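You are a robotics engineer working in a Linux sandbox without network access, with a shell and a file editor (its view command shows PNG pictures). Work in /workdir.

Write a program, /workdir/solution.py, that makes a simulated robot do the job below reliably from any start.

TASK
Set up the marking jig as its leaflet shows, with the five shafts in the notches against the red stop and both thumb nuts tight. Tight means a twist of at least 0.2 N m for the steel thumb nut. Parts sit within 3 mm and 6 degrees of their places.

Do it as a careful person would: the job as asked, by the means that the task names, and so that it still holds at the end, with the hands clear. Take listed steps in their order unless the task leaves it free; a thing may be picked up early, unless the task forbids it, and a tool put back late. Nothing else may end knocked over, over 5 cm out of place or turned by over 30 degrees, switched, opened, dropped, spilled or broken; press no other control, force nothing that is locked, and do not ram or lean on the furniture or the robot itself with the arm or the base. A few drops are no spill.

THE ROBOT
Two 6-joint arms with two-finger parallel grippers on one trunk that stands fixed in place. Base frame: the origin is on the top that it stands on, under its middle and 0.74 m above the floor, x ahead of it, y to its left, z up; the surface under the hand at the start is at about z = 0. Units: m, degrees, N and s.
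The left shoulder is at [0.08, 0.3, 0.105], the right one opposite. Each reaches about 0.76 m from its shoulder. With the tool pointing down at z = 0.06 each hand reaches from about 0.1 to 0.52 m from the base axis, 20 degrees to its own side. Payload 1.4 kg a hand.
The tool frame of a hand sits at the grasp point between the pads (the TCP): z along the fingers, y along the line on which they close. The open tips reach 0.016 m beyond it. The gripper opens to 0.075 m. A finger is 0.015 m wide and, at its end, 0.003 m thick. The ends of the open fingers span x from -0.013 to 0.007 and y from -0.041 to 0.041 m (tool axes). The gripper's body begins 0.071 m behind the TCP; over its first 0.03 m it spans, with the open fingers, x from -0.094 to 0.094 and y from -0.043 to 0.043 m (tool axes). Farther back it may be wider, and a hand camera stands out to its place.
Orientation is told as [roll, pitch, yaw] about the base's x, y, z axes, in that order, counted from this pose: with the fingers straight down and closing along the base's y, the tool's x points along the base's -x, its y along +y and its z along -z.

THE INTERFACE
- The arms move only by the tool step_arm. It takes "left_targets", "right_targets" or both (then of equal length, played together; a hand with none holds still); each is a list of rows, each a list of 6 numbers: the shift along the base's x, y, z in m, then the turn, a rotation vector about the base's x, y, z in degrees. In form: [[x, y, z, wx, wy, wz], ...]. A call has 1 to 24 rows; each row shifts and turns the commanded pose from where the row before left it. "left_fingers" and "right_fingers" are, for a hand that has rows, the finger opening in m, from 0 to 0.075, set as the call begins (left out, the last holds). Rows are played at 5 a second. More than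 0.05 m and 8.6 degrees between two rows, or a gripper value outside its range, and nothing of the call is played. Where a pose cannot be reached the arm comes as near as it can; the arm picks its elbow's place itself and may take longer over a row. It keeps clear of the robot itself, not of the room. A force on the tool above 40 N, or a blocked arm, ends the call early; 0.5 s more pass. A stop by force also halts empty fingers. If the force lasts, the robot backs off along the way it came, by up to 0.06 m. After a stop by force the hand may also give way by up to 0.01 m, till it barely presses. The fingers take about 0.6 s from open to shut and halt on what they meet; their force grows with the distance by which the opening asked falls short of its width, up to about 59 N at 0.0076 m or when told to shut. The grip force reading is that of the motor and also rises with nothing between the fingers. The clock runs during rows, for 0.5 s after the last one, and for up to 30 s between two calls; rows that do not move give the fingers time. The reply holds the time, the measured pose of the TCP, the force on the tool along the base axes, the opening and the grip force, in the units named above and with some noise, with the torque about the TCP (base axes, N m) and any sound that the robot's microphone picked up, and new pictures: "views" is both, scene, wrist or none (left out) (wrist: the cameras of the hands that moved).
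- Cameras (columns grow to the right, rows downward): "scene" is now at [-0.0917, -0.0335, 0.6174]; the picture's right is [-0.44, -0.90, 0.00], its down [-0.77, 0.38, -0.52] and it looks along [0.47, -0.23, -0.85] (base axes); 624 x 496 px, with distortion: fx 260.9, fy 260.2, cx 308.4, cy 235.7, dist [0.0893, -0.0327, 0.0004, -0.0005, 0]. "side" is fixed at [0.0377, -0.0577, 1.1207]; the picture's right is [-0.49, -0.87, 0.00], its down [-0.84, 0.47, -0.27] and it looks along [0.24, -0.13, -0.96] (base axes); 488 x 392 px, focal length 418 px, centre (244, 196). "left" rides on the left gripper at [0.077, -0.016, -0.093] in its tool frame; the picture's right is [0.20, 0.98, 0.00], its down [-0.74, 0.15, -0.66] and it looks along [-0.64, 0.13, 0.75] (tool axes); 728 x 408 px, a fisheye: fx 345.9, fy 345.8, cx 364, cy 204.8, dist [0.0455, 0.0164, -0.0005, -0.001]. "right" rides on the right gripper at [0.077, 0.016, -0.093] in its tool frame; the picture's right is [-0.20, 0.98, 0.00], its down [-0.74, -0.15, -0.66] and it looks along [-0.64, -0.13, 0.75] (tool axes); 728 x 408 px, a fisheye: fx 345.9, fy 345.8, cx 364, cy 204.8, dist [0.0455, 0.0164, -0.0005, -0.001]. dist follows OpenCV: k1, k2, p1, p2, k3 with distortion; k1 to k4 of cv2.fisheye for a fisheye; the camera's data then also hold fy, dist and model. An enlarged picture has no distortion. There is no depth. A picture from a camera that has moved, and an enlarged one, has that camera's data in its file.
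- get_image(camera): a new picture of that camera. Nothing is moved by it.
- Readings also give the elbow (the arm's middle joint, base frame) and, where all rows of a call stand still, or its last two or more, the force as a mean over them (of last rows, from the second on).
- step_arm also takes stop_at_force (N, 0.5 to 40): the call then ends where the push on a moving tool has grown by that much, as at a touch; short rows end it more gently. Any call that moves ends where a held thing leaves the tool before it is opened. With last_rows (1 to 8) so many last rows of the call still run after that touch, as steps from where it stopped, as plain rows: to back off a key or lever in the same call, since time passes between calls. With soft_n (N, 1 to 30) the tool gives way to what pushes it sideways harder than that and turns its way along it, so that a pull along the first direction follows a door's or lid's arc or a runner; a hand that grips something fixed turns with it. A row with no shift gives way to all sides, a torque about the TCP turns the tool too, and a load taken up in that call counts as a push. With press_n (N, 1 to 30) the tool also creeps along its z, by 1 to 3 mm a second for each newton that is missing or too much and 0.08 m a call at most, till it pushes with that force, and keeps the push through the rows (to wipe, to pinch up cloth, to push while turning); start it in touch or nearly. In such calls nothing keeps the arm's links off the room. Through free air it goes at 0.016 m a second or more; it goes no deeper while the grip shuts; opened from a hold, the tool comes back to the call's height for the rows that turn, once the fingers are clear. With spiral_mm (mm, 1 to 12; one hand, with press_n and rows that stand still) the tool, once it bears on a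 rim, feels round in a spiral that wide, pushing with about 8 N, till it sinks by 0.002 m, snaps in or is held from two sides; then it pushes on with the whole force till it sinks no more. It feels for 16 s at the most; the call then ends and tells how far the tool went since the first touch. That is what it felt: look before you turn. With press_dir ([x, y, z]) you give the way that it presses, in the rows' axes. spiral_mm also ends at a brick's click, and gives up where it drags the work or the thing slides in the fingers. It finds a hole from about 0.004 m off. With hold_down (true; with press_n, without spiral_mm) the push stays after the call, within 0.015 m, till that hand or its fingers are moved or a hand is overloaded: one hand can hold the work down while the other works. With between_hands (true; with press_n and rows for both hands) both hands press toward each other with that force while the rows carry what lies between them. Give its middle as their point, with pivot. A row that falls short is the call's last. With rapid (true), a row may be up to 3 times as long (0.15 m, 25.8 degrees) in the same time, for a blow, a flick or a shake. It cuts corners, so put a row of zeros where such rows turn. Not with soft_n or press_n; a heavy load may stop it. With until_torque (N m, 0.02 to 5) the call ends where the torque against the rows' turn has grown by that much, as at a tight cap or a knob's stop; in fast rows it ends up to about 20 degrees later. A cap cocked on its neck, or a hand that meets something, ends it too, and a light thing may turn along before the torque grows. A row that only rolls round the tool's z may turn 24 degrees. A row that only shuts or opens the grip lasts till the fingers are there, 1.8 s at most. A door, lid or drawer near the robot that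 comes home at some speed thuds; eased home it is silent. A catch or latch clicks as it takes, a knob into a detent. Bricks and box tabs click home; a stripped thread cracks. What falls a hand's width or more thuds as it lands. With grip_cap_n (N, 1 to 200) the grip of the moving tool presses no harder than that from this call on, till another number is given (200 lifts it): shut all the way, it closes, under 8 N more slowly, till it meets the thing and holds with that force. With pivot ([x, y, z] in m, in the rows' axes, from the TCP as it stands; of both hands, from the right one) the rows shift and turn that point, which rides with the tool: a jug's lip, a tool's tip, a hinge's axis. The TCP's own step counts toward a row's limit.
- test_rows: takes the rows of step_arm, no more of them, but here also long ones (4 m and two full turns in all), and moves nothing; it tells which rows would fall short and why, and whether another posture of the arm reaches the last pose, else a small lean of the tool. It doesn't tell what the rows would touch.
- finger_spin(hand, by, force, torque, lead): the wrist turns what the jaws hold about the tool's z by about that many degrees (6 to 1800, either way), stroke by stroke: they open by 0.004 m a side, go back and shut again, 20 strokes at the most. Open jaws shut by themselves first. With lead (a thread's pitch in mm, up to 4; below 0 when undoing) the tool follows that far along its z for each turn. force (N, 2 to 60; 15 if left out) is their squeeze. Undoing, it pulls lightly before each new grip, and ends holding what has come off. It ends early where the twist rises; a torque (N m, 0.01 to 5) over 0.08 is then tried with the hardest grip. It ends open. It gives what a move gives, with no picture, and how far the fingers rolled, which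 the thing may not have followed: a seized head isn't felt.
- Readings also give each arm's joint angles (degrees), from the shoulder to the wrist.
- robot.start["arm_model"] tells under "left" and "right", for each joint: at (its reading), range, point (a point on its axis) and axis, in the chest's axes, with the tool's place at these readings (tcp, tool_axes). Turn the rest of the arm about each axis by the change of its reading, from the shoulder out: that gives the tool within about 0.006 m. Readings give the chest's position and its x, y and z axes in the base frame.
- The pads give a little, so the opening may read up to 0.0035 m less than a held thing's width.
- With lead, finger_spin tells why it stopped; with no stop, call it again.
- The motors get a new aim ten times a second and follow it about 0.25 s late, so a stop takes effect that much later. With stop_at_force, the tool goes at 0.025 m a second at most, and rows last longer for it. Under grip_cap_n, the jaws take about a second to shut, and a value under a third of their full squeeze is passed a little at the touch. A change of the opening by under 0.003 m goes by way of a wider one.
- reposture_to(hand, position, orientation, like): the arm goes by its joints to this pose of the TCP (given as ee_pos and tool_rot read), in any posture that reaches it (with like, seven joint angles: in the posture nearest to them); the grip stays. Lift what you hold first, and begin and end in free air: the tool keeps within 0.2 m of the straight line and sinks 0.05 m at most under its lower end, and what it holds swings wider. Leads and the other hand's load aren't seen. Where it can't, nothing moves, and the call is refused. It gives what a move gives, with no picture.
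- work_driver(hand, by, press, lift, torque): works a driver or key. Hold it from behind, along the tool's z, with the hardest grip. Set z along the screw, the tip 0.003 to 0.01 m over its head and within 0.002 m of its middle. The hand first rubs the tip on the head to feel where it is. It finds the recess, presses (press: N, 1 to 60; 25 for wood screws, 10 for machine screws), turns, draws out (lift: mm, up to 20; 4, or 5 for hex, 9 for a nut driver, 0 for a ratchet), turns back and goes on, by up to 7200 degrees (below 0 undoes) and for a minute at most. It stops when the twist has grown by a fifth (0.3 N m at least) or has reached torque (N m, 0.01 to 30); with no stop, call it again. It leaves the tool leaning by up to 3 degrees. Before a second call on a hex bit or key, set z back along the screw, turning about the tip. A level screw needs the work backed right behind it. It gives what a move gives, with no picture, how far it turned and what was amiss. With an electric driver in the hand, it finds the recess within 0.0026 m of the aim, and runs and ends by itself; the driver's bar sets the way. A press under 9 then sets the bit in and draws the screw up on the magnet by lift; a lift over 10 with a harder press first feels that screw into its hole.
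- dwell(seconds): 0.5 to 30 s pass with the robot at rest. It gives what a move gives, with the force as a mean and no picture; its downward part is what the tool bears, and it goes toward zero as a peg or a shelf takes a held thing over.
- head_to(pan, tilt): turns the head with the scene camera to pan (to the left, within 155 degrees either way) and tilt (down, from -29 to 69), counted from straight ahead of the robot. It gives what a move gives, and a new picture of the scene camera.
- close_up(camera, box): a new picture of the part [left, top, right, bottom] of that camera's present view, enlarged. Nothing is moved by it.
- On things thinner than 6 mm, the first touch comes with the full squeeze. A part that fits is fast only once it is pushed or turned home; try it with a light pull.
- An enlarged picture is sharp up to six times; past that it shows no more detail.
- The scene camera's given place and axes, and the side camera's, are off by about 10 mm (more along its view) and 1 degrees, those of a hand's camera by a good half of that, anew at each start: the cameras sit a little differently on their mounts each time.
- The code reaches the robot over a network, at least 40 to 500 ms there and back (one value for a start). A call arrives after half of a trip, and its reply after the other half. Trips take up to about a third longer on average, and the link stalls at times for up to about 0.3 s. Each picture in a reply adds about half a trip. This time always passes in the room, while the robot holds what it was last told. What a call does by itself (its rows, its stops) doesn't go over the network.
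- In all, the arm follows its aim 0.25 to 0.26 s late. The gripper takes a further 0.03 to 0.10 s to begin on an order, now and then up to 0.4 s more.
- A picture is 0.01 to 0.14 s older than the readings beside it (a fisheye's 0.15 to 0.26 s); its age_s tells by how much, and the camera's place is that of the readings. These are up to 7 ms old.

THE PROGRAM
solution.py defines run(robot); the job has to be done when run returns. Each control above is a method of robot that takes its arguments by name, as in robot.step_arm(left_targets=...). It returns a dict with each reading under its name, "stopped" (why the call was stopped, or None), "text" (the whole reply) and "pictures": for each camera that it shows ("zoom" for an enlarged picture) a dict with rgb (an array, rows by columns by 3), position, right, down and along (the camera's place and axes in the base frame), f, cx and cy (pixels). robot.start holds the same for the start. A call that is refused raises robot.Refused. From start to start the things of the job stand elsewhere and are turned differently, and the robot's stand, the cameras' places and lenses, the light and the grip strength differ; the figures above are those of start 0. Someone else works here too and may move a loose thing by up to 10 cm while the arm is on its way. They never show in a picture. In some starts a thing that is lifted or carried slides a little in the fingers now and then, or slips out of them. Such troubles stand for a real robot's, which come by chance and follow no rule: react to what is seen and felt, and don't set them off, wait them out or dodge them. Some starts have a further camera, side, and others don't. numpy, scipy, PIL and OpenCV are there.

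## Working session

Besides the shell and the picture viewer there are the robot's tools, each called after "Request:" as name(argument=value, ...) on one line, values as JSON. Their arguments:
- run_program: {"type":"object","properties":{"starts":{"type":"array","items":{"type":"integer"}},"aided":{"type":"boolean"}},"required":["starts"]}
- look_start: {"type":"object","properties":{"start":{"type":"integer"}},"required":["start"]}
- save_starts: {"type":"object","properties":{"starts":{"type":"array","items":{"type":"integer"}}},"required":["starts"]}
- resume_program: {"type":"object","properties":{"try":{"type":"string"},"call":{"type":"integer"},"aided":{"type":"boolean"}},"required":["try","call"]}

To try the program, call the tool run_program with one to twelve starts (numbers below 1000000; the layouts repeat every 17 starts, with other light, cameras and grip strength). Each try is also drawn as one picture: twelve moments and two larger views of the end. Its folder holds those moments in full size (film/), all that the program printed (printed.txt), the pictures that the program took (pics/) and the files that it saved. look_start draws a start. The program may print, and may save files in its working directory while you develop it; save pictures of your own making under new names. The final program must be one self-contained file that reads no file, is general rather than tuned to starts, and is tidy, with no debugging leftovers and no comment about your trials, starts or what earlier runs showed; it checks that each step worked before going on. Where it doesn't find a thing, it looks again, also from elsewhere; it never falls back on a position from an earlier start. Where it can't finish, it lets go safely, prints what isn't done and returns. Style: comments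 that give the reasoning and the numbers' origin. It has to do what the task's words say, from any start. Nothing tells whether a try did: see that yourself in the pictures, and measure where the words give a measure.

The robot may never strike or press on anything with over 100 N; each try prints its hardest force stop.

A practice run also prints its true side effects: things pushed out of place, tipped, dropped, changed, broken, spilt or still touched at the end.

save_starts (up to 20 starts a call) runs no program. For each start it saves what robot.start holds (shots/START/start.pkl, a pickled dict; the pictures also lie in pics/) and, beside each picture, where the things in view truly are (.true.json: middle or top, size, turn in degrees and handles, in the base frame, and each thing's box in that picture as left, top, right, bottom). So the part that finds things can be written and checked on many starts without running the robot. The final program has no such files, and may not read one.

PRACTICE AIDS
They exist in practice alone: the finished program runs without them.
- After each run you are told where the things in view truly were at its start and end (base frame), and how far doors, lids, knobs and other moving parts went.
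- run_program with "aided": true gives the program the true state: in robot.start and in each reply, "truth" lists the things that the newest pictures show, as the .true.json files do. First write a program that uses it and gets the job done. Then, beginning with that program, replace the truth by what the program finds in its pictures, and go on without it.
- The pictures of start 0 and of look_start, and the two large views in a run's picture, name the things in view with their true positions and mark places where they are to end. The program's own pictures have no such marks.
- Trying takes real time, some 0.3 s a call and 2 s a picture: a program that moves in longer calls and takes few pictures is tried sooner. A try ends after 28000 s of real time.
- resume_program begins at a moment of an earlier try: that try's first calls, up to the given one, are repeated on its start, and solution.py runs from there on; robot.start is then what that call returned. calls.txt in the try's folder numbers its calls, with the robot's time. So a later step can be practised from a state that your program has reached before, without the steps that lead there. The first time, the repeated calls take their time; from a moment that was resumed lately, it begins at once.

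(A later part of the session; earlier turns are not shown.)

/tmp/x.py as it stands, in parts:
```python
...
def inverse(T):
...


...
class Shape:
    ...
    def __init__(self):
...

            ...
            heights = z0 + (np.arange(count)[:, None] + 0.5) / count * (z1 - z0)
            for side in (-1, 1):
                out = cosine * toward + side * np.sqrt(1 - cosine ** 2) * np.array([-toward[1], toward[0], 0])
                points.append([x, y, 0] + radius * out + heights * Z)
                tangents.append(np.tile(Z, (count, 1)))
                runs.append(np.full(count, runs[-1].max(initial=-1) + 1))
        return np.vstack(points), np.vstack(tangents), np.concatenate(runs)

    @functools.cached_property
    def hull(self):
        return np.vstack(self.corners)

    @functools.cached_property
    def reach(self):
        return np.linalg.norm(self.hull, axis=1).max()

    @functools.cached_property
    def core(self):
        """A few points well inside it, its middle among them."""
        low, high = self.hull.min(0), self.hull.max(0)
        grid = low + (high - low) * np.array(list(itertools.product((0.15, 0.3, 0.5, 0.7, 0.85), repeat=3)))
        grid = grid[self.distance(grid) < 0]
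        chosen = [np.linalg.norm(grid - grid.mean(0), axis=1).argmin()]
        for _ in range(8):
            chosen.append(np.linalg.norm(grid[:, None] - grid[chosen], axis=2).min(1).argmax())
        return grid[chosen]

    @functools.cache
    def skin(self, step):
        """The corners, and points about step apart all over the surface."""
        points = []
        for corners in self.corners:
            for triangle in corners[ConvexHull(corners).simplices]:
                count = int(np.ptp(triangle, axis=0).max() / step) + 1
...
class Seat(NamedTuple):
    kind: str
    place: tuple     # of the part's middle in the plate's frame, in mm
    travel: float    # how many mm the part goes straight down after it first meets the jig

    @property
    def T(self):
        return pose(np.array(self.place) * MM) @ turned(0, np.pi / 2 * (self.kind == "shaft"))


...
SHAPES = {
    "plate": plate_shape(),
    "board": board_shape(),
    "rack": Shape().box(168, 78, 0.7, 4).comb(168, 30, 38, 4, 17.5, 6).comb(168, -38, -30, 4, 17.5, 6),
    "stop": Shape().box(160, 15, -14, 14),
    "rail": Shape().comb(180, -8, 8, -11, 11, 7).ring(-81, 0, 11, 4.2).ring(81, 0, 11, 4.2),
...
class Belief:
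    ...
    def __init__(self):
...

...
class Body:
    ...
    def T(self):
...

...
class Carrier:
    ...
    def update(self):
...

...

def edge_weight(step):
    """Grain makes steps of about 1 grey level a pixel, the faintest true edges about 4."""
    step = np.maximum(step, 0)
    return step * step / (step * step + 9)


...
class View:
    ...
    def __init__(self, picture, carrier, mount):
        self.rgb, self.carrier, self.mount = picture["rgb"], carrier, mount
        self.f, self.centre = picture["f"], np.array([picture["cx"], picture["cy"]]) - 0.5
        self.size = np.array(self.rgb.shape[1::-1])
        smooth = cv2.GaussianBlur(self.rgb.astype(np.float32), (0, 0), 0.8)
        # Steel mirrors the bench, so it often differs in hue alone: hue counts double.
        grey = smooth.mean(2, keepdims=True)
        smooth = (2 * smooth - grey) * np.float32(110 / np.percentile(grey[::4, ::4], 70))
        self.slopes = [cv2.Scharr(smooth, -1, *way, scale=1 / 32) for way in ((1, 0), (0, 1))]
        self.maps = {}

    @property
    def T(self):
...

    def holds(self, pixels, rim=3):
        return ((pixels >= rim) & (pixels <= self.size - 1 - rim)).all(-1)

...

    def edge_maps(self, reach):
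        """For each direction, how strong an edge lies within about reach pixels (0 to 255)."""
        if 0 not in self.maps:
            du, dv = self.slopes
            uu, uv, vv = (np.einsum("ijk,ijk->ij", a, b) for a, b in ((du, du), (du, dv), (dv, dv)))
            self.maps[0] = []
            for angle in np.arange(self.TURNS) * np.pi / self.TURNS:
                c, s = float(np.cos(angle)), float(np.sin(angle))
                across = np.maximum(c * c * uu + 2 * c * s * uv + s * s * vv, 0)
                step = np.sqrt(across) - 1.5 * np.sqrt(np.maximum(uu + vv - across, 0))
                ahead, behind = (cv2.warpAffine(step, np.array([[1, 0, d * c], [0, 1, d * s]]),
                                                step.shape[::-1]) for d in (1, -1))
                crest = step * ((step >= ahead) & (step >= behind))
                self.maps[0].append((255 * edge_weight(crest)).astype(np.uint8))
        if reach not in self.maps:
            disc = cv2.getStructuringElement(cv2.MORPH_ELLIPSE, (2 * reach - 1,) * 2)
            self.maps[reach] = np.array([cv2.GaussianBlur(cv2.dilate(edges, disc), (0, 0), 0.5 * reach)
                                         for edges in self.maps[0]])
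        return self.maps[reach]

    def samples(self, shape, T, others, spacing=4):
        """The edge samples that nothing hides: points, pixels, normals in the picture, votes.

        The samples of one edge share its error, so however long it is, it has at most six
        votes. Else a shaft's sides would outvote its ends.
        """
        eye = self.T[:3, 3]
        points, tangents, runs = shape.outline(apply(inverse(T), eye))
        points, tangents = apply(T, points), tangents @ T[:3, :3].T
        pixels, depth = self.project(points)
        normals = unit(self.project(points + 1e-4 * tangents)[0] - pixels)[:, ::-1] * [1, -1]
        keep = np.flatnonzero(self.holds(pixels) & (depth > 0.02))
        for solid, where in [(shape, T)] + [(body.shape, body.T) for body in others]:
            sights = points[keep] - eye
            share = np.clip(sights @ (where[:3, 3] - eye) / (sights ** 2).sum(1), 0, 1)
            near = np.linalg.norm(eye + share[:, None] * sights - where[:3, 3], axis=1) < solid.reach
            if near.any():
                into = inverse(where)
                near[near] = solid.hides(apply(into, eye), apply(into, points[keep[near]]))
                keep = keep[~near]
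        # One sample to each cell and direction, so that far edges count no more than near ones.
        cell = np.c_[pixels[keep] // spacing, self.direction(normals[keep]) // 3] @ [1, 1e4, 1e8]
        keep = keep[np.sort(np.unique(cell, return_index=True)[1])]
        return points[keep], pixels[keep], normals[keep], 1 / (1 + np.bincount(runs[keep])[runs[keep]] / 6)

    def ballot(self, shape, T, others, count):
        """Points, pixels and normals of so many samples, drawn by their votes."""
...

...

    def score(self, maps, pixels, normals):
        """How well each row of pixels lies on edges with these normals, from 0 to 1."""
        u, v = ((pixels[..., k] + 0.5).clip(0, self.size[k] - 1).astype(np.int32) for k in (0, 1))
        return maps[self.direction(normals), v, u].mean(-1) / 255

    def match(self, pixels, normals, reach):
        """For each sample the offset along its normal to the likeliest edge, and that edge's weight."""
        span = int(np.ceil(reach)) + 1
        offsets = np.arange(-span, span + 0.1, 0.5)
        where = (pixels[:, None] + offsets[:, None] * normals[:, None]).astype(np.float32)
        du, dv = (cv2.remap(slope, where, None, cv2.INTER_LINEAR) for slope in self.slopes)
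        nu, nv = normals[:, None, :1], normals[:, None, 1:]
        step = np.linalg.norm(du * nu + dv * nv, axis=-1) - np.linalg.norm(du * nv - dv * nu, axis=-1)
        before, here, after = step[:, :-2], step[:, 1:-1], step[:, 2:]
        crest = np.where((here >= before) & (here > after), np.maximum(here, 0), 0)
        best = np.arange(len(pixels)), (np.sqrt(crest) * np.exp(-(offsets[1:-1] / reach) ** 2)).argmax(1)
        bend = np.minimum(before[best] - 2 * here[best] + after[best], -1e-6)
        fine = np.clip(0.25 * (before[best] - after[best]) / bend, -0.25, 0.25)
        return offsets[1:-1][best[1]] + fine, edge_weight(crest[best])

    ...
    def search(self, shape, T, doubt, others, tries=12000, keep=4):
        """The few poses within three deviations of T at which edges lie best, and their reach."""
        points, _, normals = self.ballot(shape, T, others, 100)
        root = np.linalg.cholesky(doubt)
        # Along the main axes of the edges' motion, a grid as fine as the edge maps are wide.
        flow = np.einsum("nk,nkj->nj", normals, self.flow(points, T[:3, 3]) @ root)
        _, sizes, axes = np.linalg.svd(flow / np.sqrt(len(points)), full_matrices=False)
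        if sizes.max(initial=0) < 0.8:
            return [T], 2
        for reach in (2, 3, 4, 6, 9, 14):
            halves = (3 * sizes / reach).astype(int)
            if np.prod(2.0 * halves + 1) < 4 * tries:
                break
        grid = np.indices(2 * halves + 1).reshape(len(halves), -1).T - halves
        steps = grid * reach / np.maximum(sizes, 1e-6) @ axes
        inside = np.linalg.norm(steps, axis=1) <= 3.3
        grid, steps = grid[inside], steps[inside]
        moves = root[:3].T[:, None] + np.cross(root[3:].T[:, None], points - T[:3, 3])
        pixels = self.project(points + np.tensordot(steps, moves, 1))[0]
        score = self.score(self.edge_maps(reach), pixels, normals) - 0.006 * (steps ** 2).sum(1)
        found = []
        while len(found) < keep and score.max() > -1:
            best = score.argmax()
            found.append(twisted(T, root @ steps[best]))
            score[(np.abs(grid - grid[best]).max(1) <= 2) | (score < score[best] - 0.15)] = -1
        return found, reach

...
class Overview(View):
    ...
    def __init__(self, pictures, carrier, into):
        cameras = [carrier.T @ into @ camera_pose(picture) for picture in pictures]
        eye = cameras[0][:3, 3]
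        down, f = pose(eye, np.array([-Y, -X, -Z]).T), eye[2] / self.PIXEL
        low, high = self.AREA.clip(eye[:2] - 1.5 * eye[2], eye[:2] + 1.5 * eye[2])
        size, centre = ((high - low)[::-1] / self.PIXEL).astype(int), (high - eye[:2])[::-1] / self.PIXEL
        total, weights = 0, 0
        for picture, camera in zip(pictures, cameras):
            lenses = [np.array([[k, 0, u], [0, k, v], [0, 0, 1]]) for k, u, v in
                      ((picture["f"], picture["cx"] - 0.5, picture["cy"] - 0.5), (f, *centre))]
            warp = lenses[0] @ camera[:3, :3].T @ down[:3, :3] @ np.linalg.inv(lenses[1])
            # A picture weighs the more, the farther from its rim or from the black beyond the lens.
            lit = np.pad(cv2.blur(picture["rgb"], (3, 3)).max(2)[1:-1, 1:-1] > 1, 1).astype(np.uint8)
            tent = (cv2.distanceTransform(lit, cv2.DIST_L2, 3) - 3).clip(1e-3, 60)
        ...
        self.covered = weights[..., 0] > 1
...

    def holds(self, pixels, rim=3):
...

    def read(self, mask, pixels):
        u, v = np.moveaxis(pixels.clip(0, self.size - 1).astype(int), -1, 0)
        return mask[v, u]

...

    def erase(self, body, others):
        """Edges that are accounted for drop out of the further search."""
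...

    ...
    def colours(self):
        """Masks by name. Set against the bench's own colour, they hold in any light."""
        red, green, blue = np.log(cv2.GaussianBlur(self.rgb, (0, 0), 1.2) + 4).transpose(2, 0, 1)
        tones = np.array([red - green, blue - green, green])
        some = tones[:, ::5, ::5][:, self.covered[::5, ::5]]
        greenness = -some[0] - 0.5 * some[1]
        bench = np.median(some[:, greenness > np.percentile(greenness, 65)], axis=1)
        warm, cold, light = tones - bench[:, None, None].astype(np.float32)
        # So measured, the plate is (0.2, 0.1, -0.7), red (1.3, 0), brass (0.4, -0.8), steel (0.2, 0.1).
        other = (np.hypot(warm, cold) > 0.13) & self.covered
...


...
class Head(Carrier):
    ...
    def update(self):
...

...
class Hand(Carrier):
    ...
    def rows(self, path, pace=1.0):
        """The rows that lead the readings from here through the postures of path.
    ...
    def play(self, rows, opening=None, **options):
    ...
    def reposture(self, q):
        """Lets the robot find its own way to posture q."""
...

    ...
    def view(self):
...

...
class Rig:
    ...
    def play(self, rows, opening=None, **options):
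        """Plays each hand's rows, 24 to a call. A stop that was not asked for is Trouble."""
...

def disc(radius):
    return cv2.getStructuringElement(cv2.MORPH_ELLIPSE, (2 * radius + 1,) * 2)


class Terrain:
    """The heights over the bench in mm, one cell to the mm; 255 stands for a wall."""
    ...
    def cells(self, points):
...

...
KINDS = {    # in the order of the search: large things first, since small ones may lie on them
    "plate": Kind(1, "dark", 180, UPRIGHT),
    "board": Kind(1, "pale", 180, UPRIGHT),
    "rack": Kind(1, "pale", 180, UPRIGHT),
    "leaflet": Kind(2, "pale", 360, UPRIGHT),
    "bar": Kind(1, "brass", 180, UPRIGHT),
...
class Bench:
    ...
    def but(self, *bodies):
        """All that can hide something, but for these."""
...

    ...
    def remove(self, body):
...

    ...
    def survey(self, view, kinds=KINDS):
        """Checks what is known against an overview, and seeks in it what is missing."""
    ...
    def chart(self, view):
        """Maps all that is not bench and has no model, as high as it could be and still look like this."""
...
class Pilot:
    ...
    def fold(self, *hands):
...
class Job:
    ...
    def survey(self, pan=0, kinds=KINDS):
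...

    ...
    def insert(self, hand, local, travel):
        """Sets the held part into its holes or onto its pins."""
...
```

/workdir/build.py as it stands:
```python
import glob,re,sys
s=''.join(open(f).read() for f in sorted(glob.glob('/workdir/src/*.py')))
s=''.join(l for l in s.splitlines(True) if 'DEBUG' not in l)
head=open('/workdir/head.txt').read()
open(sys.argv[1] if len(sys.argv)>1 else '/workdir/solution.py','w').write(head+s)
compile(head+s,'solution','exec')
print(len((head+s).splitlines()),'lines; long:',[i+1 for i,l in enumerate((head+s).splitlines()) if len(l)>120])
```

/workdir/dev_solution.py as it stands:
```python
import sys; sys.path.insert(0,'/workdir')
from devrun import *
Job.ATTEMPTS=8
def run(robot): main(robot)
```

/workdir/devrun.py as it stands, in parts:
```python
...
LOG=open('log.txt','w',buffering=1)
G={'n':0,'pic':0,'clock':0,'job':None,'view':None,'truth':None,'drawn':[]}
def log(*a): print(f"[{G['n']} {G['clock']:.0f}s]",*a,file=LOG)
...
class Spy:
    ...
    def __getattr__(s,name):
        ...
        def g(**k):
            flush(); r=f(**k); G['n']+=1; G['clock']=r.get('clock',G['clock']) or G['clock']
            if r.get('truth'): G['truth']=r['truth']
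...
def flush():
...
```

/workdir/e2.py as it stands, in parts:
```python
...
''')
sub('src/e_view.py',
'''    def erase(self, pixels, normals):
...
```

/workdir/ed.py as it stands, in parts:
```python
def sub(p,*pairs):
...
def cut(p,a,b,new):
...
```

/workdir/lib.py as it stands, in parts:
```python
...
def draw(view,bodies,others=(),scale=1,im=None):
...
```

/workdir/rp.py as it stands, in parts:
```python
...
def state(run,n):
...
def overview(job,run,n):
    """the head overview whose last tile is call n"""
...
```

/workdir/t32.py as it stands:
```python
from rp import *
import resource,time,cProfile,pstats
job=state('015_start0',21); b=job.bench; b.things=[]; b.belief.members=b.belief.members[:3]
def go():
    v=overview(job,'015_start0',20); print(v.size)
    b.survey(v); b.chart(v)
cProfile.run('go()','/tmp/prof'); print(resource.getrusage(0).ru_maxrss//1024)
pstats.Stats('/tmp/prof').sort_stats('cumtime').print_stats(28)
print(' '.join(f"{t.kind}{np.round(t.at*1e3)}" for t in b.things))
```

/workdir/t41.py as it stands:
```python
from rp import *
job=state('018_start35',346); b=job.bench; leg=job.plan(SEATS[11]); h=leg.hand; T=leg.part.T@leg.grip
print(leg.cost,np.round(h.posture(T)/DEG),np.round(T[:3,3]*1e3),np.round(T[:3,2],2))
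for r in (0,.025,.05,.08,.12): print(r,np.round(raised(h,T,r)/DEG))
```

```bash
cd /workdir; export OMP_NUM_THREADS=1; python3 t41.py; (python3 t30.py 015_start{0,2,3,4,5} > o1.txt 2>&1 &  python3 t30.py 015_start{7,9,10,6,8,11} 018_start35 > o2.txt 2>&1; wait); cat o1.txt o2.txt; python3 t32.py | head -50
```

```text
5.6254207262021225 [-36.  -0. 139.  65.   0. -40.] [156. 255.  21.] [-0.31  0.27 -0.91]
0 [-36.  -1. 139.  66.   0. -40.]
0.025 [-36.  -4. 136.  72.   0. -40.]
0.05 [-36.  -7. 132.  79.   0. -41.]
0.08 [-36. -10. 127.  86.   0. -41.]
0.12 [-36. -16. 116.  86.  -1. -41.]
015_start0 dowel: r0.2(7,8) | dowel: r0.8(22,23) | stop: r0.1(0,0) | rail: r0.3(0,0) | rail: r0.1(0,0) | sleeve: r0.2(0,0) | sleeve: r0.2(1,0) | shaft: r0.2(5,0) | shaft: r0.2(2,0) | shaft: r0.2(2,0) | shaft: r0.3(3,0) | shaft: l2.6(13,21) | bar: r0.2(0,0) | nut: r0.0(1,0) Sr0/180 | nut: r0.3(8,8) Sr0/180 6
015_start2 dowel: l0.6(15,15) | dowel: l2.1(37,38) | stop: r0.1(0,0) | rail: r0.3(0,0) | rail: r0.1(0,0) | sleeve: r0.3(1,0) | sleeve: l3.8(45,45) | shaft: r0.2(0,0) | shaft: r0.5(2,0) | shaft: r0.5(1,0) | shaft: r0.3(2,0) | shaft: l3.2(20,22)>90 r0.2(0,0) | bar: r0.7(0,0) | nut: r0.1(6,7) Sr0/180 | nut: r7.9(3,0)>180 r5.4(38,38)>104 r1.1(28,30) Sr0/180 41
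015_start3 dowel: l0.0(1,0) | dowel: l0.0(0,0) | stop: r0.4(15,15) | rail: r0.4(8,8) | rail: l1.0(15,15) | sleeve: l0.2(1,0) | sleeve: l0.5(15,15) | shaft: l0.2(5,0) | shaft: l0.4(1,0) | shaft: l0.4(2,0) | shaft: l0.5(2,0) | shaft: l3.1(12,30) | bar: r0.8(7,8) | nut: l0.0(0,0) Sl0/180 | nut: l2.0(4,52) Sr0/180 5
015_start4 dowel: l0.0(0,0) | dowel: l0.0(0,0) | stop: r0.1(0,0) | rail: r0.3(0,0) | rail: r0.1(0,0) | sleeve: l0.3(8,8) | sleeve: l0.2(1,0) | shaft: l0.2(1,0) | shaft: l0.2(1,0) | shaft: l0.2(2,0) | shaft: l0.8(7,8) | shaft: l6.6(31,30)>90 l0.3(0,0) | bar: l0.1(0,0) | nut: l0.1(7,7) Sl0/180 | nut: l1.3(29,30) Sl0/180 8
015_start5 dowel: r0.2(8,8) | dowel: r0.7(15,15) | stop: r0.2(0,0) | rail: r0.3(0,0) | rail: r0.1(0,0) | sleeve: r0.2(1,0) | sleeve: r0.3(8,7) | shaft: r0.2(5,0) | shaft: r0.4(1,0) | shaft: r0.4(1,0) | shaft: r0.2(1,0) | shaft: r2.4(9,8) | bar: r0.2(0,0) | nut: r0.1(2,0) Sr0/180 | nut: r1.2(23,30) Sr0/180 5
015_start7 dowel: l0.2(7,7) | dowel: r0.5(15,15) | stop: r0.0(0,0) | rail: r0.2(0,0) | rail: r0.0(0,0) | sleeve: l0.9(23,23) | sleeve: r0.2(0,0) | shaft: r0.6(6,8) | shaft: r0.3(2,0) | shaft: r0.3(1,0) | shaft: r0.4(2,0) | shaft: r1.3(0,0) | bar: r0.0(0,0) | nut: r0.0(1,0) Sr0/180 | nut: r0.1(8,7) Sr0/180 10
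015_start9 dowel: l0.0(0,0) | dowel: l0.0(1,0) | stop: r0.0(1,0) | rail: r0.2(0,0) | rail: r0.0(0,0) | sleeve: l0.2(0,0) | sleeve: r0.3(8,7) | shaft: l0.2(1,0) | shaft: l0.2(1,0) | shaft: l0.3(2,0) | shaft: l0.5(7,7) | shaft: l0.5(0,0) | bar: r0.6(0,0) | nut: l0.0(1,0) Sl0/180 | nut: l5.8(37,38)>104 l1.2(21,37) Sr0/180 22
015_start10 dowel: l0.1(7,7) | dowel: l0.5(15,15) | stop: r0.1(0,0) | rail: r0.3(1,0) | rail: l0.3(8,7) | sleeve: l0.2(0,0) | sleeve: r0.3(8,7) | shaft: r0.3(6,0) | shaft: l0.5(1,0) | shaft: r0.5(1,0) | shaft: r0.4(9,7) | shaft: l8.5(20,15)>90 r0.2(0,0) | bar: r0.6(0,0) | nut: l0.0(1,0) Sr0/180 | nut: r5.7(37,38)>104 r1.1(36,22) Sr0/180 21
Traceback (most recent call last):
  File "/workdir/t30.py", line 29, in <module>
    t0=time.time(); print(r,dry(state(r,int(os.environ.get("N",21)))),round(time.time()-t0),flush=True)
                            ~~~^^^^^^^^^^^^^^^^^^^^^^^^^^^^^^^^^^^^^^
  File "/workdir/t30.py", line 6, in dry
    b=job.bench; plate=b.plate; out=[]
                       ^^^^^^^
  File "/workdir/all_src.py", line 1187, in plate
    raise Trouble("the plate is not in sight")
lib.Trouble: the plate is not in sight
[2285 1100]
453
Tue Dec 22 23:26:51 2026    /tmp/prof

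         13271024 function calls (13271008 primitive calls) in 56.998 seconds

   Ordered by: cumulative time
   List reduced from 516 to 28 due to restriction <28>

   ncalls  tottime  percall  cumtime  percall filename:lineno(function)
        1    0.000    0.000   57.001   57.001 {built-in method builtins.exec}
        1    0.001    0.001   57.001   57.001 <string>:1(<module>)
        1    0.000    0.000   57.000   57.000 /workdir/t32.py:4(go)
        1    0.002    0.002   55.847   55.847 /workdir/all_src.py:1415(survey)
       11    0.517    0.047   55.837    5.076 /workdir/all_src.py:1377(discover)
       11    0.113    0.010   46.426    4.221 /workdir/all_src.py:1328(guesses)
       11    9.956    0.905   45.944    4.177 /workdir/all_src.py:1297(sketches)
    19660    3.993    0.000   21.496    0.001 /workdir/all_src.py:558(samples)
    17672    0.363    0.000   18.228    0.001 /workdir/all_src.py:583(ballot)
      262    0.005    0.000    7.275    0.028 /workdir/all_src.py:1363(fit)
      378    0.198    0.001    6.546    0.017 /workdir/all_src.py:654(refine)
    17671    3.939    0.000    6.530    0.000 /workdir/all_src.py:600(score)
     3383    0.003    0.000    6.333    0.002 {built-in method builtins.max}
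      620    0.002    0.000    6.329    0.010 /workdir/all_src.py:1374(<genexpr>)
    68599    2.384    0.000    6.231    0.000 /workdir/all_src.py:721(read)
    24663    5.147    0.000    6.131    0.000 /workdir/all_src.py:232(hides)
   497051    3.982    0.000    3.982    0.000 {method 'reduce' of 'numpy.ufunc' objects}
   158362    0.125    0.000    3.081    0.000 {method 'clip' of 'numpy.ndarray' objects}
    19660    1.108    0.000    2.856    0.000 /workdir/all_src.py:182(outline)
    76818    1.200    0.000    2.634    0.000 /workdir/all_src.py:525(project)
    98517    0.106    0.000    2.176    0.000 {method 'mean' of 'numpy.ndarray' objects}
    48910    0.682    0.000    2.099    0.000 /workdir/all_src.py:725(ground)
    53013    0.848    0.000    1.711    0.000 /workdir/all_src.py:602(<genexpr>)
    19660    0.095    0.000    1.536    0.000 /workdir/all_src.py:718(holds)


plate[ 314. -268.   -0.] board[422.  -4.  -0.] rack[287.  -9.   0.] leaflet[ 506. -340.    0.] leaflet[529. 474.   0.] bar[ 426. -280.    6.] stop[ 408. -545.   14.] rail[ 331. -519.   11.] rail[ 182. -477.   11.] shaft[370. 148.   6.] shaft[ 156. -134.    6.] shaft[284. -41.  20.] shaft[288.  23.  20.] shaft[139.   8.   6.] sleeve[ 204. -200.   15.] sleeve[ 427. -133.   15.] nut[ 372. -106.    9.] nut[454. -17.  23.] dowel[394.  54.  21.] dowel[450.  55.  21.]
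```

```bash
cd /workdir; cat ed.py; grep -n "edge_maps\|\.score(\|\.rgb\|slopes" src/*.py devrun.py | grep -v "^src/e_view"
```

```text
def sub(p,*pairs):
    p='/workdir/'+p; s=open(p).read()
    for a,b in zip(pairs[::2],pairs[1::2]):
        assert s.count(a)==1,(p,a,s.count(a)); s=s.replace(a,b)
    open(p,'w').write(s)
def cut(p,a,b,new):
    p='/workdir/'+p; s=open(p).read(); assert s.count(a)==1,(a,s.count(a)); i=s.index(a); j=s.index(b,i) if b else len(s)
    open(p,'w').write(s[:i]+new+s[j:])
src/h_bench.py:222:            fit = view.score(view.edge_maps(3), *view.samples(scenery, seen.T, [])[1:3])
src/h_bench.py:234:        shape, spec, maps = SHAPES[kind], KINDS[kind], view.edge_maps(4)
src/h_bench.py:254:                scores = view.score(maps, drawing + (spots - middle)[:, None], normals) - cost
src/h_bench.py:322:            fresh = view.score(view.edge_maps(4), *view.ballot(shape, seen.T, self.but(), 60)[1:])
devrun.py:87:    rgb=view.rgb; view.rgb=rgb.clip(0,255).astype('u1'); im=draw(view,b.things,b.but(*b.things)); view.rgb=rgb
```

```bash
cd /workdir; cp -r src old/src_018b; cat > e3.py <<'EOF'
from ed import *
cut('src/e_view.py','        smooth = cv2.GaussianBlur(self.rgb.astype(np.float32), (0, 0), 0.8)','    @property\n    def T(self):','''        smooth = cv2.GaussianBlur(self.rgb.astype(np.float32), (0, 0), 0.8)
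        # Steel mirrors the bench, so it often differs in hue alone: hue counts double.
        grey = smooth.mean(2, keepdims=True)
        smooth -= grey / 2
        gain = 220 / np.percentile(grey[::4, ::4], 70)    # evens out the light
        self.slopes = [cv2.Scharr(smooth, -1, *way, scale=gain / 32) for way in ((1, 0), (0, 1))]

''')
cut('src/e_view.py','    def edge_maps(self, reach):','    def samples(self','''    def edge_maps(self, reach, window=np.s_[:, :]):
        """For each direction, how strong an edge lies within about reach pixels (0 to 255)."""
        du, dv = (slope[window] for slope in self.slopes)
        uu, uv, vv = (np.einsum("ijk,ijk->ij", a, b) for a, b in ((du, du), (du, dv), (dv, dv)))
        maps = np.zeros((self.TURNS, *uu.shape), np.uint8)
        for k, angle in enumerate(np.arange(self.TURNS) * np.pi / self.TURNS):
            c, s = float(np.cos(angle)), float(np.sin(angle))
            step = np.maximum(c * c * uu + 2 * c * s * uv + s * s * vv, 0)
            step = np.sqrt(step) - 1.5 * np.sqrt(np.maximum(uu + vv - step, 0))
            beside = (cv2.warpAffine(step, np.array([[1, 0, d * c], [0, 1, d * s]]), step.shape[::-1]) for d in (1, -1))
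            crests = (255 * edge_weight(step * (step >= np.maximum(*beside)))).astype(np.uint8)
            maps[k] = cv2.GaussianBlur(cv2.dilate(crests, disc(reach - 1)), (0, 0), 0.5 * reach)
        return maps

''')
cut('src/e_view.py','    def score(self, maps, pixels, normals):','    def match(self','''    def cells(self, pixels):
        return [(pixels[..., k] + 0.5).clip(0, self.size[k] - 1).astype(np.int32) for k in (0, 1)]

    def score(self, pixels, normals, reach):
        """How well each row of pixels lies within reach of edges with these normals, from 0 to 1."""
        u, v = self.cells(pixels)
        left, top = (max(index.min() - 2 * reach, 0) for index in (u, v))
        maps = self.edge_maps(reach, np.s_[top:v.max() + 2 * reach, left:u.max() + 2 * reach])
        return maps[self.direction(normals), v - top, u - left].mean(-1) / 255

''')
sub('src/e_view.py','score = self.score(self.edge_maps(reach), pixels, normals)','score = self.score(pixels, normals, reach)',
'def edge_weight(step):','''def disc(radius):
    return cv2.getStructuringElement(cv2.MORPH_ELLIPSE, (2 * radius + 1,) * 2)


def edge_weight(step):''')
sub('src/h_bench.py','''def disc(radius):
    return cv2.getStructuringElement(cv2.MORPH_ELLIPSE, (2 * radius + 1,) * 2)


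''','',
"fit = view.score(view.edge_maps(3), *view.samples(scenery, seen.T, [])[1:3])","fit = view.score(*view.samples(scenery, seen.T, [])[1:3], 3) if seen.count else 0",
"shape, spec, maps = SHAPES[kind], KINDS[kind], view.edge_maps(4)","shape, spec = SHAPES[kind], KINDS[kind]",
"scores = view.score(maps, drawing + (spots - middle)[:, None], normals) - cost","scores = view.novelty(drawing + (spots - middle)[:, None], normals) - cost",
"fresh = view.score(view.edge_maps(4), *view.ballot(shape, seen.T, self.but(), 60)[1:])","fresh = view.novelty(*view.ballot(shape, seen.T, self.but(), 60)[1:])")
cut('src/e_view.py','        total, weights = 0, 0\n','    def holds(self, pixels, rim=3):\n        return super()','''        rgb, weights = np.zeros((*size[::-1], 3), np.uint8), np.zeros(size[::-1], np.float32)
        for picture, camera in zip(pictures, cameras):
            lenses = [np.array([[k, 0, u], [0, k, v], [0, 0, 1]]) for k, u, v in
                      ((picture["f"], picture["cx"] - 0.5, picture["cy"] - 0.5), (f, *centre))]
            warp = lenses[0] @ camera[:3, :3].T @ down[:3, :3] @ np.linalg.inv(lenses[1])
            # A picture weighs the more, the farther from its rim or from the black beyond the lens.
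            lit = np.pad(cv2.blur(picture["rgb"], (3, 3)).max(2)[1:-1, 1:-1] > 1, 1).astype(np.uint8)
            tent = (cv2.distanceTransform(lit, cv2.DIST_L2, 3) - 3).clip(1e-3, 60)
            drawn, weight = (cv2.warpPerspective(layer, warp, size.tolist(), borderMode=cv2.BORDER_REPLICATE,
                                                 flags=cv2.INTER_LINEAR | cv2.WARP_INVERSE_MAP)
                             for layer in (np.ascontiguousarray(picture["rgb"], np.uint8), tent))
            rgb, weights = cv2.blendLinear(rgb, drawn, weights, weight), weights + weight
        self.covered = weights > 1
        super().__init__({"rgb": rgb, "f": f, "cx": centre[0] + 0.5, "cy": centre[1] + 0.5},
                         carrier, inverse(carrier.T) @ down)

''')
cut('src/e_view.py','    def erase(self, body, others):','    @functools.cached_property\n    def colours','''    @functools.cached_property
    def unexplained(self):
        """The edge maps, less the edges that have been erased."""
        return self.edge_maps(4)

    def erase(self, body, others):
        """Edges that are accounted for drop out of the further search."""
        _, pixels, normals, _ = self.samples(body.shape, body.T, others)
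        for pixel, direction in zip(pixels.astype(int).tolist(), self.direction(normals)):
            for k in (-1, 0, 1):
                cv2.circle(self.unexplained[(direction + k) % self.TURNS], pixel, 4, 0, -1)

    def novelty(self, pixels, normals):
        """As score, on the edges that are not yet accounted for."""
        u, v = self.cells(pixels)
        return self.unexplained[self.direction(normals), v, u].mean(-1) / 255

''')
sub('src/e_view.py','''        u, v = np.moveaxis(pixels.clip(0, self.size - 1).astype(int), -1, 0)
        return mask[v, u]''','''        u, v = self.cells(pixels)
        return mask[v, u]''',
'''        red, green, blue = np.log(cv2.GaussianBlur(self.rgb, (0, 0), 1.2) + 4).transpose(2, 0, 1)
        tones = np.array([red - green, blue - green, green])
        some = tones[:, ::5, ::5][:, self.covered[::5, ::5]]
        greenness = -some[0] - 0.5 * some[1]
        bench = np.median(some[:, greenness > np.percentile(greenness, 65)], axis=1)
        warm, cold, light = tones - bench[:, None, None].astype(np.float32)
''','''        tones = np.log(cv2.GaussianBlur(self.rgb.astype(np.float32), (0, 0), 1.2) + 4)
        tones[..., ::2] -= tones[..., 1:2]    # red and blue against green, which stands for the lightness
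        some = tones[::5, ::5][self.covered[::5, ::5]]
        greenness = -some[:, 0] - 0.5 * some[:, 2]
        tones -= np.median(some[greenness > np.percentile(greenness, 65)], axis=0)
        warm, light, cold = tones.transpose(2, 0, 1)
''')
EOF
python3 e3.py; python3 build.py /tmp/x.py; export OMP_NUM_THREADS=1; python3 t32.py | (head -3; tail -1)
```

```text
2305 lines; long: []
[2285 1100]
368
Tue Dec 22 23:28:34 2026    /tmp/prof
```

```bash
cd /workdir; grep -h LEG runs/018_start36/log.txt | tail -1; cat t37.py; cat > t44.py <<'EOF'
from rp import *
import sys,time,lib
run,n=sys.argv[1],int(sys.argv[2])
job=state(run,n-11); b=job.bench
for h in job.rig.hands:
    if h.held: b.remove(h.held); h.held=None
    h.q=FOLDED.copy(); h.update()
if len(sys.argv)>3:
    for t in b.all(sys.argv[3]):
        if not t.seat: b.remove(t)
def dbg(what,*a):
    if what=='found': print(f"    cand {a[0]} {a[1]:.2f} s{a[2].support:.2f} {np.round(a[2].T[:3,3]*1e3)} z{a[2].T[:3,2]}")
lib.DEBUG=dbg
print(' '.join(f"{t.kind}{np.round(t.at*1e3)}" for t in b.things if not t.seat))
t0=time.process_time(); v=overview(job,run,n); b.survey(v); b.chart(v)
print(' '.join(f"{t.kind}{np.round(t.at*1e3)}" for t in b.things if not t.seat),time.process_time()-t0)
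cv2.imwrite('v/m1.png',draw(v,b.things,b.but(*b.things))[:,300:1900])
EOF
OMP_NUM_THREADS=1 python3 t44.py 018_start38 646 nut | head -20
```

```text
[681 1231s] LEG nut right cost1.2 last=True from[171 -549 11] tilt28 to[323 -255 66] tilt30 grip[-4 0 12] cpu302
from rp import *
import sys
run=sys.argv[1]; job=state(run,int(sys.argv[2])); b=job.bench
for t in b.things: print(t.kind,np.round(t.at*1e3),np.round(t.T[:3,2],2))
m=b.terrain().maps[0]
im=cv2.applyColorMap((m.clip(0,63)*4).astype('u1'),cv2.COLORMAP_TURBO)
im[(b.clutter>0)&(b.clutter<255)&(np.indices(m.shape).sum(0)%4==0)]=255
im=im[200:850,350:1550][::-1,::-1]
s=cv2.imread(sorted(glob.glob(f'runs/{run}/s0*.jpg'))[0]); s=cv2.resize(s,None,fx=1200/s.shape[1],fy=1200/s.shape[1],interpolation=cv2.INTER_AREA)
cv2.imwrite('v/m1.png',np.vstack([im,s]))
plate[251.  57.  -1.] board[427. 353.  -1.] rack[279. 313.   0.] leaflet[495.   3.   2.]
    cand nut 0.54 s0.51 [385. 200.  14.] z[ 0.46  0.24 -0.86]
    cand nut 0.49 s0.40 [408. 638.  10.] z[ 0.05 -0.07  1.  ]
    cand nut 0.46 s0.49 [198.  85.  51.] z[-0.4   0.3   0.87]
    cand nut 0.46 s0.41 [231.  84.  52.] z[-0.65  0.49  0.58]
    cand nut 0.45 s0.41 [404. 580.  12.] z[ 0.07 -0.81  0.58]
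    cand nut 0.43 s0.39 [294.  81.  52.] z[-0.73  0.39  0.57]
    cand nut 0.39 s0.32 [409. 586.  13.] z[ 0.97  0.22 -0.07]
    cand nut 0.34 s0.34 [166.  36.  49.] z[-0.38 -0.06  0.92]
    cand nut 0.34 s0.32 [409. 588.  12.] z[ 0.81 -0.1   0.58]
    cand nut 0.24 s0.33 [200.  93.  53.] z[-0.6  -0.56  0.57]
plate[252.  57.  -1.] board[427. 353.  -1.] rack[279. 313.   0.] leaflet[494.   3.   2.] nut[386. 200.  14.] 17.666012971
```

View /workdir/v/m1.png

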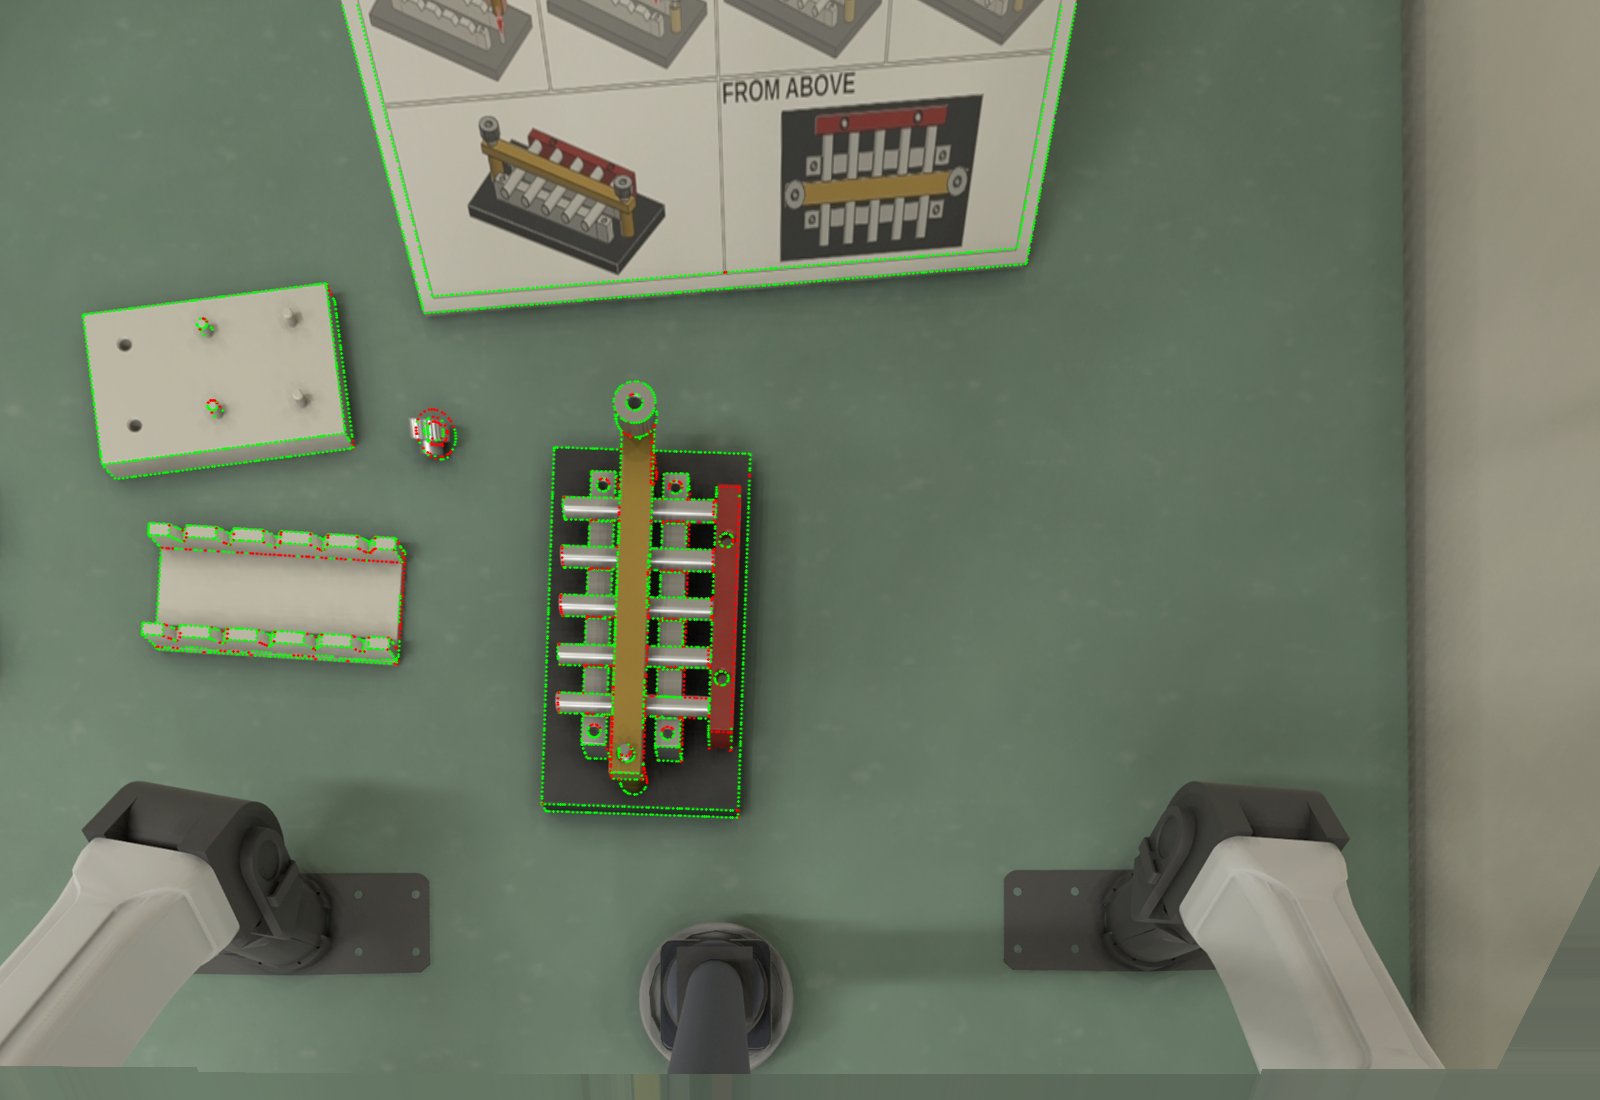

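```bash
cd /workdir; cat >> devrun.py <<'EOF'

import fcntl,ctypes
_survey=Job.survey
def survey(self,*a,**k):
    self.pilot.fold(*self.rig.hands)
    with open(f'/tmp/survey{os.getpid()%5}.lock','w') as f:
        fcntl.flock(f,fcntl.LOCK_EX)
        try: return _survey(self,*a,**k)
        finally:
            flush(); ctypes.CDLL('libc.so.6').malloc_trim(0)
Job.survey=survey
EOF
python3 - <<'EOF'
import ctypes; print(ctypes.CDLL('libc.so.6').malloc_trim(0))
EOF
cat > solution.py <<'EOF'
import sys; sys.path.insert(0,'/workdir')
from devrun import *
def run(robot):
    job=Job(Spy(robot)); G['job']=job
    h=job.rig.hands[0]
    print(np.round(h.q/DEG))
    h.reposture(DRAWN_IN); print(np.round(h.q/DEG))
    h=job.rig.hands[1]
    job.rig.play({h:h.rows([np.array([100,-20,110,60,0,60])*DEG])}); print(np.round(h.q/DEG))
    h.reposture(DRAWN_IN); print(np.round(h.q/DEG))
    job.survey(); print(len(job.bench.things))
EOF
```

```text
1
```

Request:
run_program(starts=[1], aided=true)

```text
start 1: the program ran to its end; ended at 21 s after 15 calls; force stops 0; side effects: none; picture: runs/019_start1/film.png
truly, at the start (base frame, m): jig plate middle [0.383, -0.01, 0.033], turned 179.0 degrees; locating dowel middle [0.394, 0.365, 0.021], turned -87.0 degrees; brass sleeve middle [0.349, 0.131, 0.016], turned -150.0 degrees; notched rail middle [0.07, -0.155, 0.011], turned 165.0 degrees; locating dowel middle [0.449, 0.367, 0.021], turned -87.0 degrees; brass sleeve middle [0.517, 0.293, 0.016], turned 12.0 degrees; notched rail middle [0.305, -0.206, 0.011], turned 50.0 degrees; red stop middle [0.49, -0.185, 0.014], turned -84.0 degrees; clamp bar middle [0.183, 0.054, 0.006], turned -108.0 degrees; steel shaft middle [0.303, 0.361, 0.02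], turned -100.0 degrees; steel shaft middle [0.294, 0.446, 0.006], turned -20.0 degrees; steel shaft middle [0.291, 0.298, 0.02], turned -100.0 degrees; steel shaft middle [0.286, 0.267, 0.02], turned -100.0 degrees; steel shaft middle [0.159, 0.246, 0.006], turned -171.0 degrees; steel thumb nut middle [0.324, 0.191, 0.01], turned -178.0 degrees; steel thumb nut middle [0.448, 0.181, 0.01], turned 167.0 degrees
truly, at the end (base frame, m): jig plate middle [0.383, -0.01, 0.033], turned 179.0 degrees; locating dowel middle [0.394, 0.365, 0.021], turned -87.0 degrees; brass sleeve middle [0.349, 0.131, 0.016], turned -150.0 degrees; notched rail middle [0.07, -0.155, 0.011], turned 165.0 degrees; locating dowel middle [0.449, 0.367, 0.021], turned -87.0 degrees; brass sleeve middle [0.517, 0.293, 0.016], turned 12.0 degrees; notched rail middle [0.305, -0.206, 0.011], turned 50.0 degrees; red stop middle [0.49, -0.185, 0.014], turned -84.0 degrees; clamp bar middle [0.183, 0.054, 0.006], turned -108.0 degrees; steel shaft middle [0.303, 0.361, 0.02], turned -100.0 degrees; steel shaft middle [0.294, 0.446, 0.006], turned -20.0 degrees; steel shaft middle [0.291, 0.298, 0.02], turned -100.0 degrees; steel shaft middle [0.286, 0.267, 0.02], turned -100.0 degrees; steel shaft middle [0.159, 0.246, 0.006], turned -171.0 degrees; steel thumb nut middle [0.324, 0.191, 0.01], turned -178.0 degrees; steel thumb nut middle [0.448, 0.181, 0.01], turned 167.0 degrees
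[-0. 26. 76. 79. -0.  0.]
[  0. -19. 110.  60.  -0.  -0.]
[100. -20. 110.  61.   0.  60.]
[ -0. -20. 110.  60.  -0.   0.]
19
```

```bash
cd /workdir; python3 - <<'EOF'
from ed import *
sub('devrun.py',"            flush(); r=f(**k);","            if time.time()-G['t0']>G['limit']: raise RuntimeError('dev time limit')\n            flush(); r=f(**k);","'truth':None,'drawn':[]}","'truth':None,'drawn':[],'t0':time.time(),'limit':5400}")
EOF
cp dev_solution.py solution.py; python3 -c "import lib"
```

```text
(no output)
```

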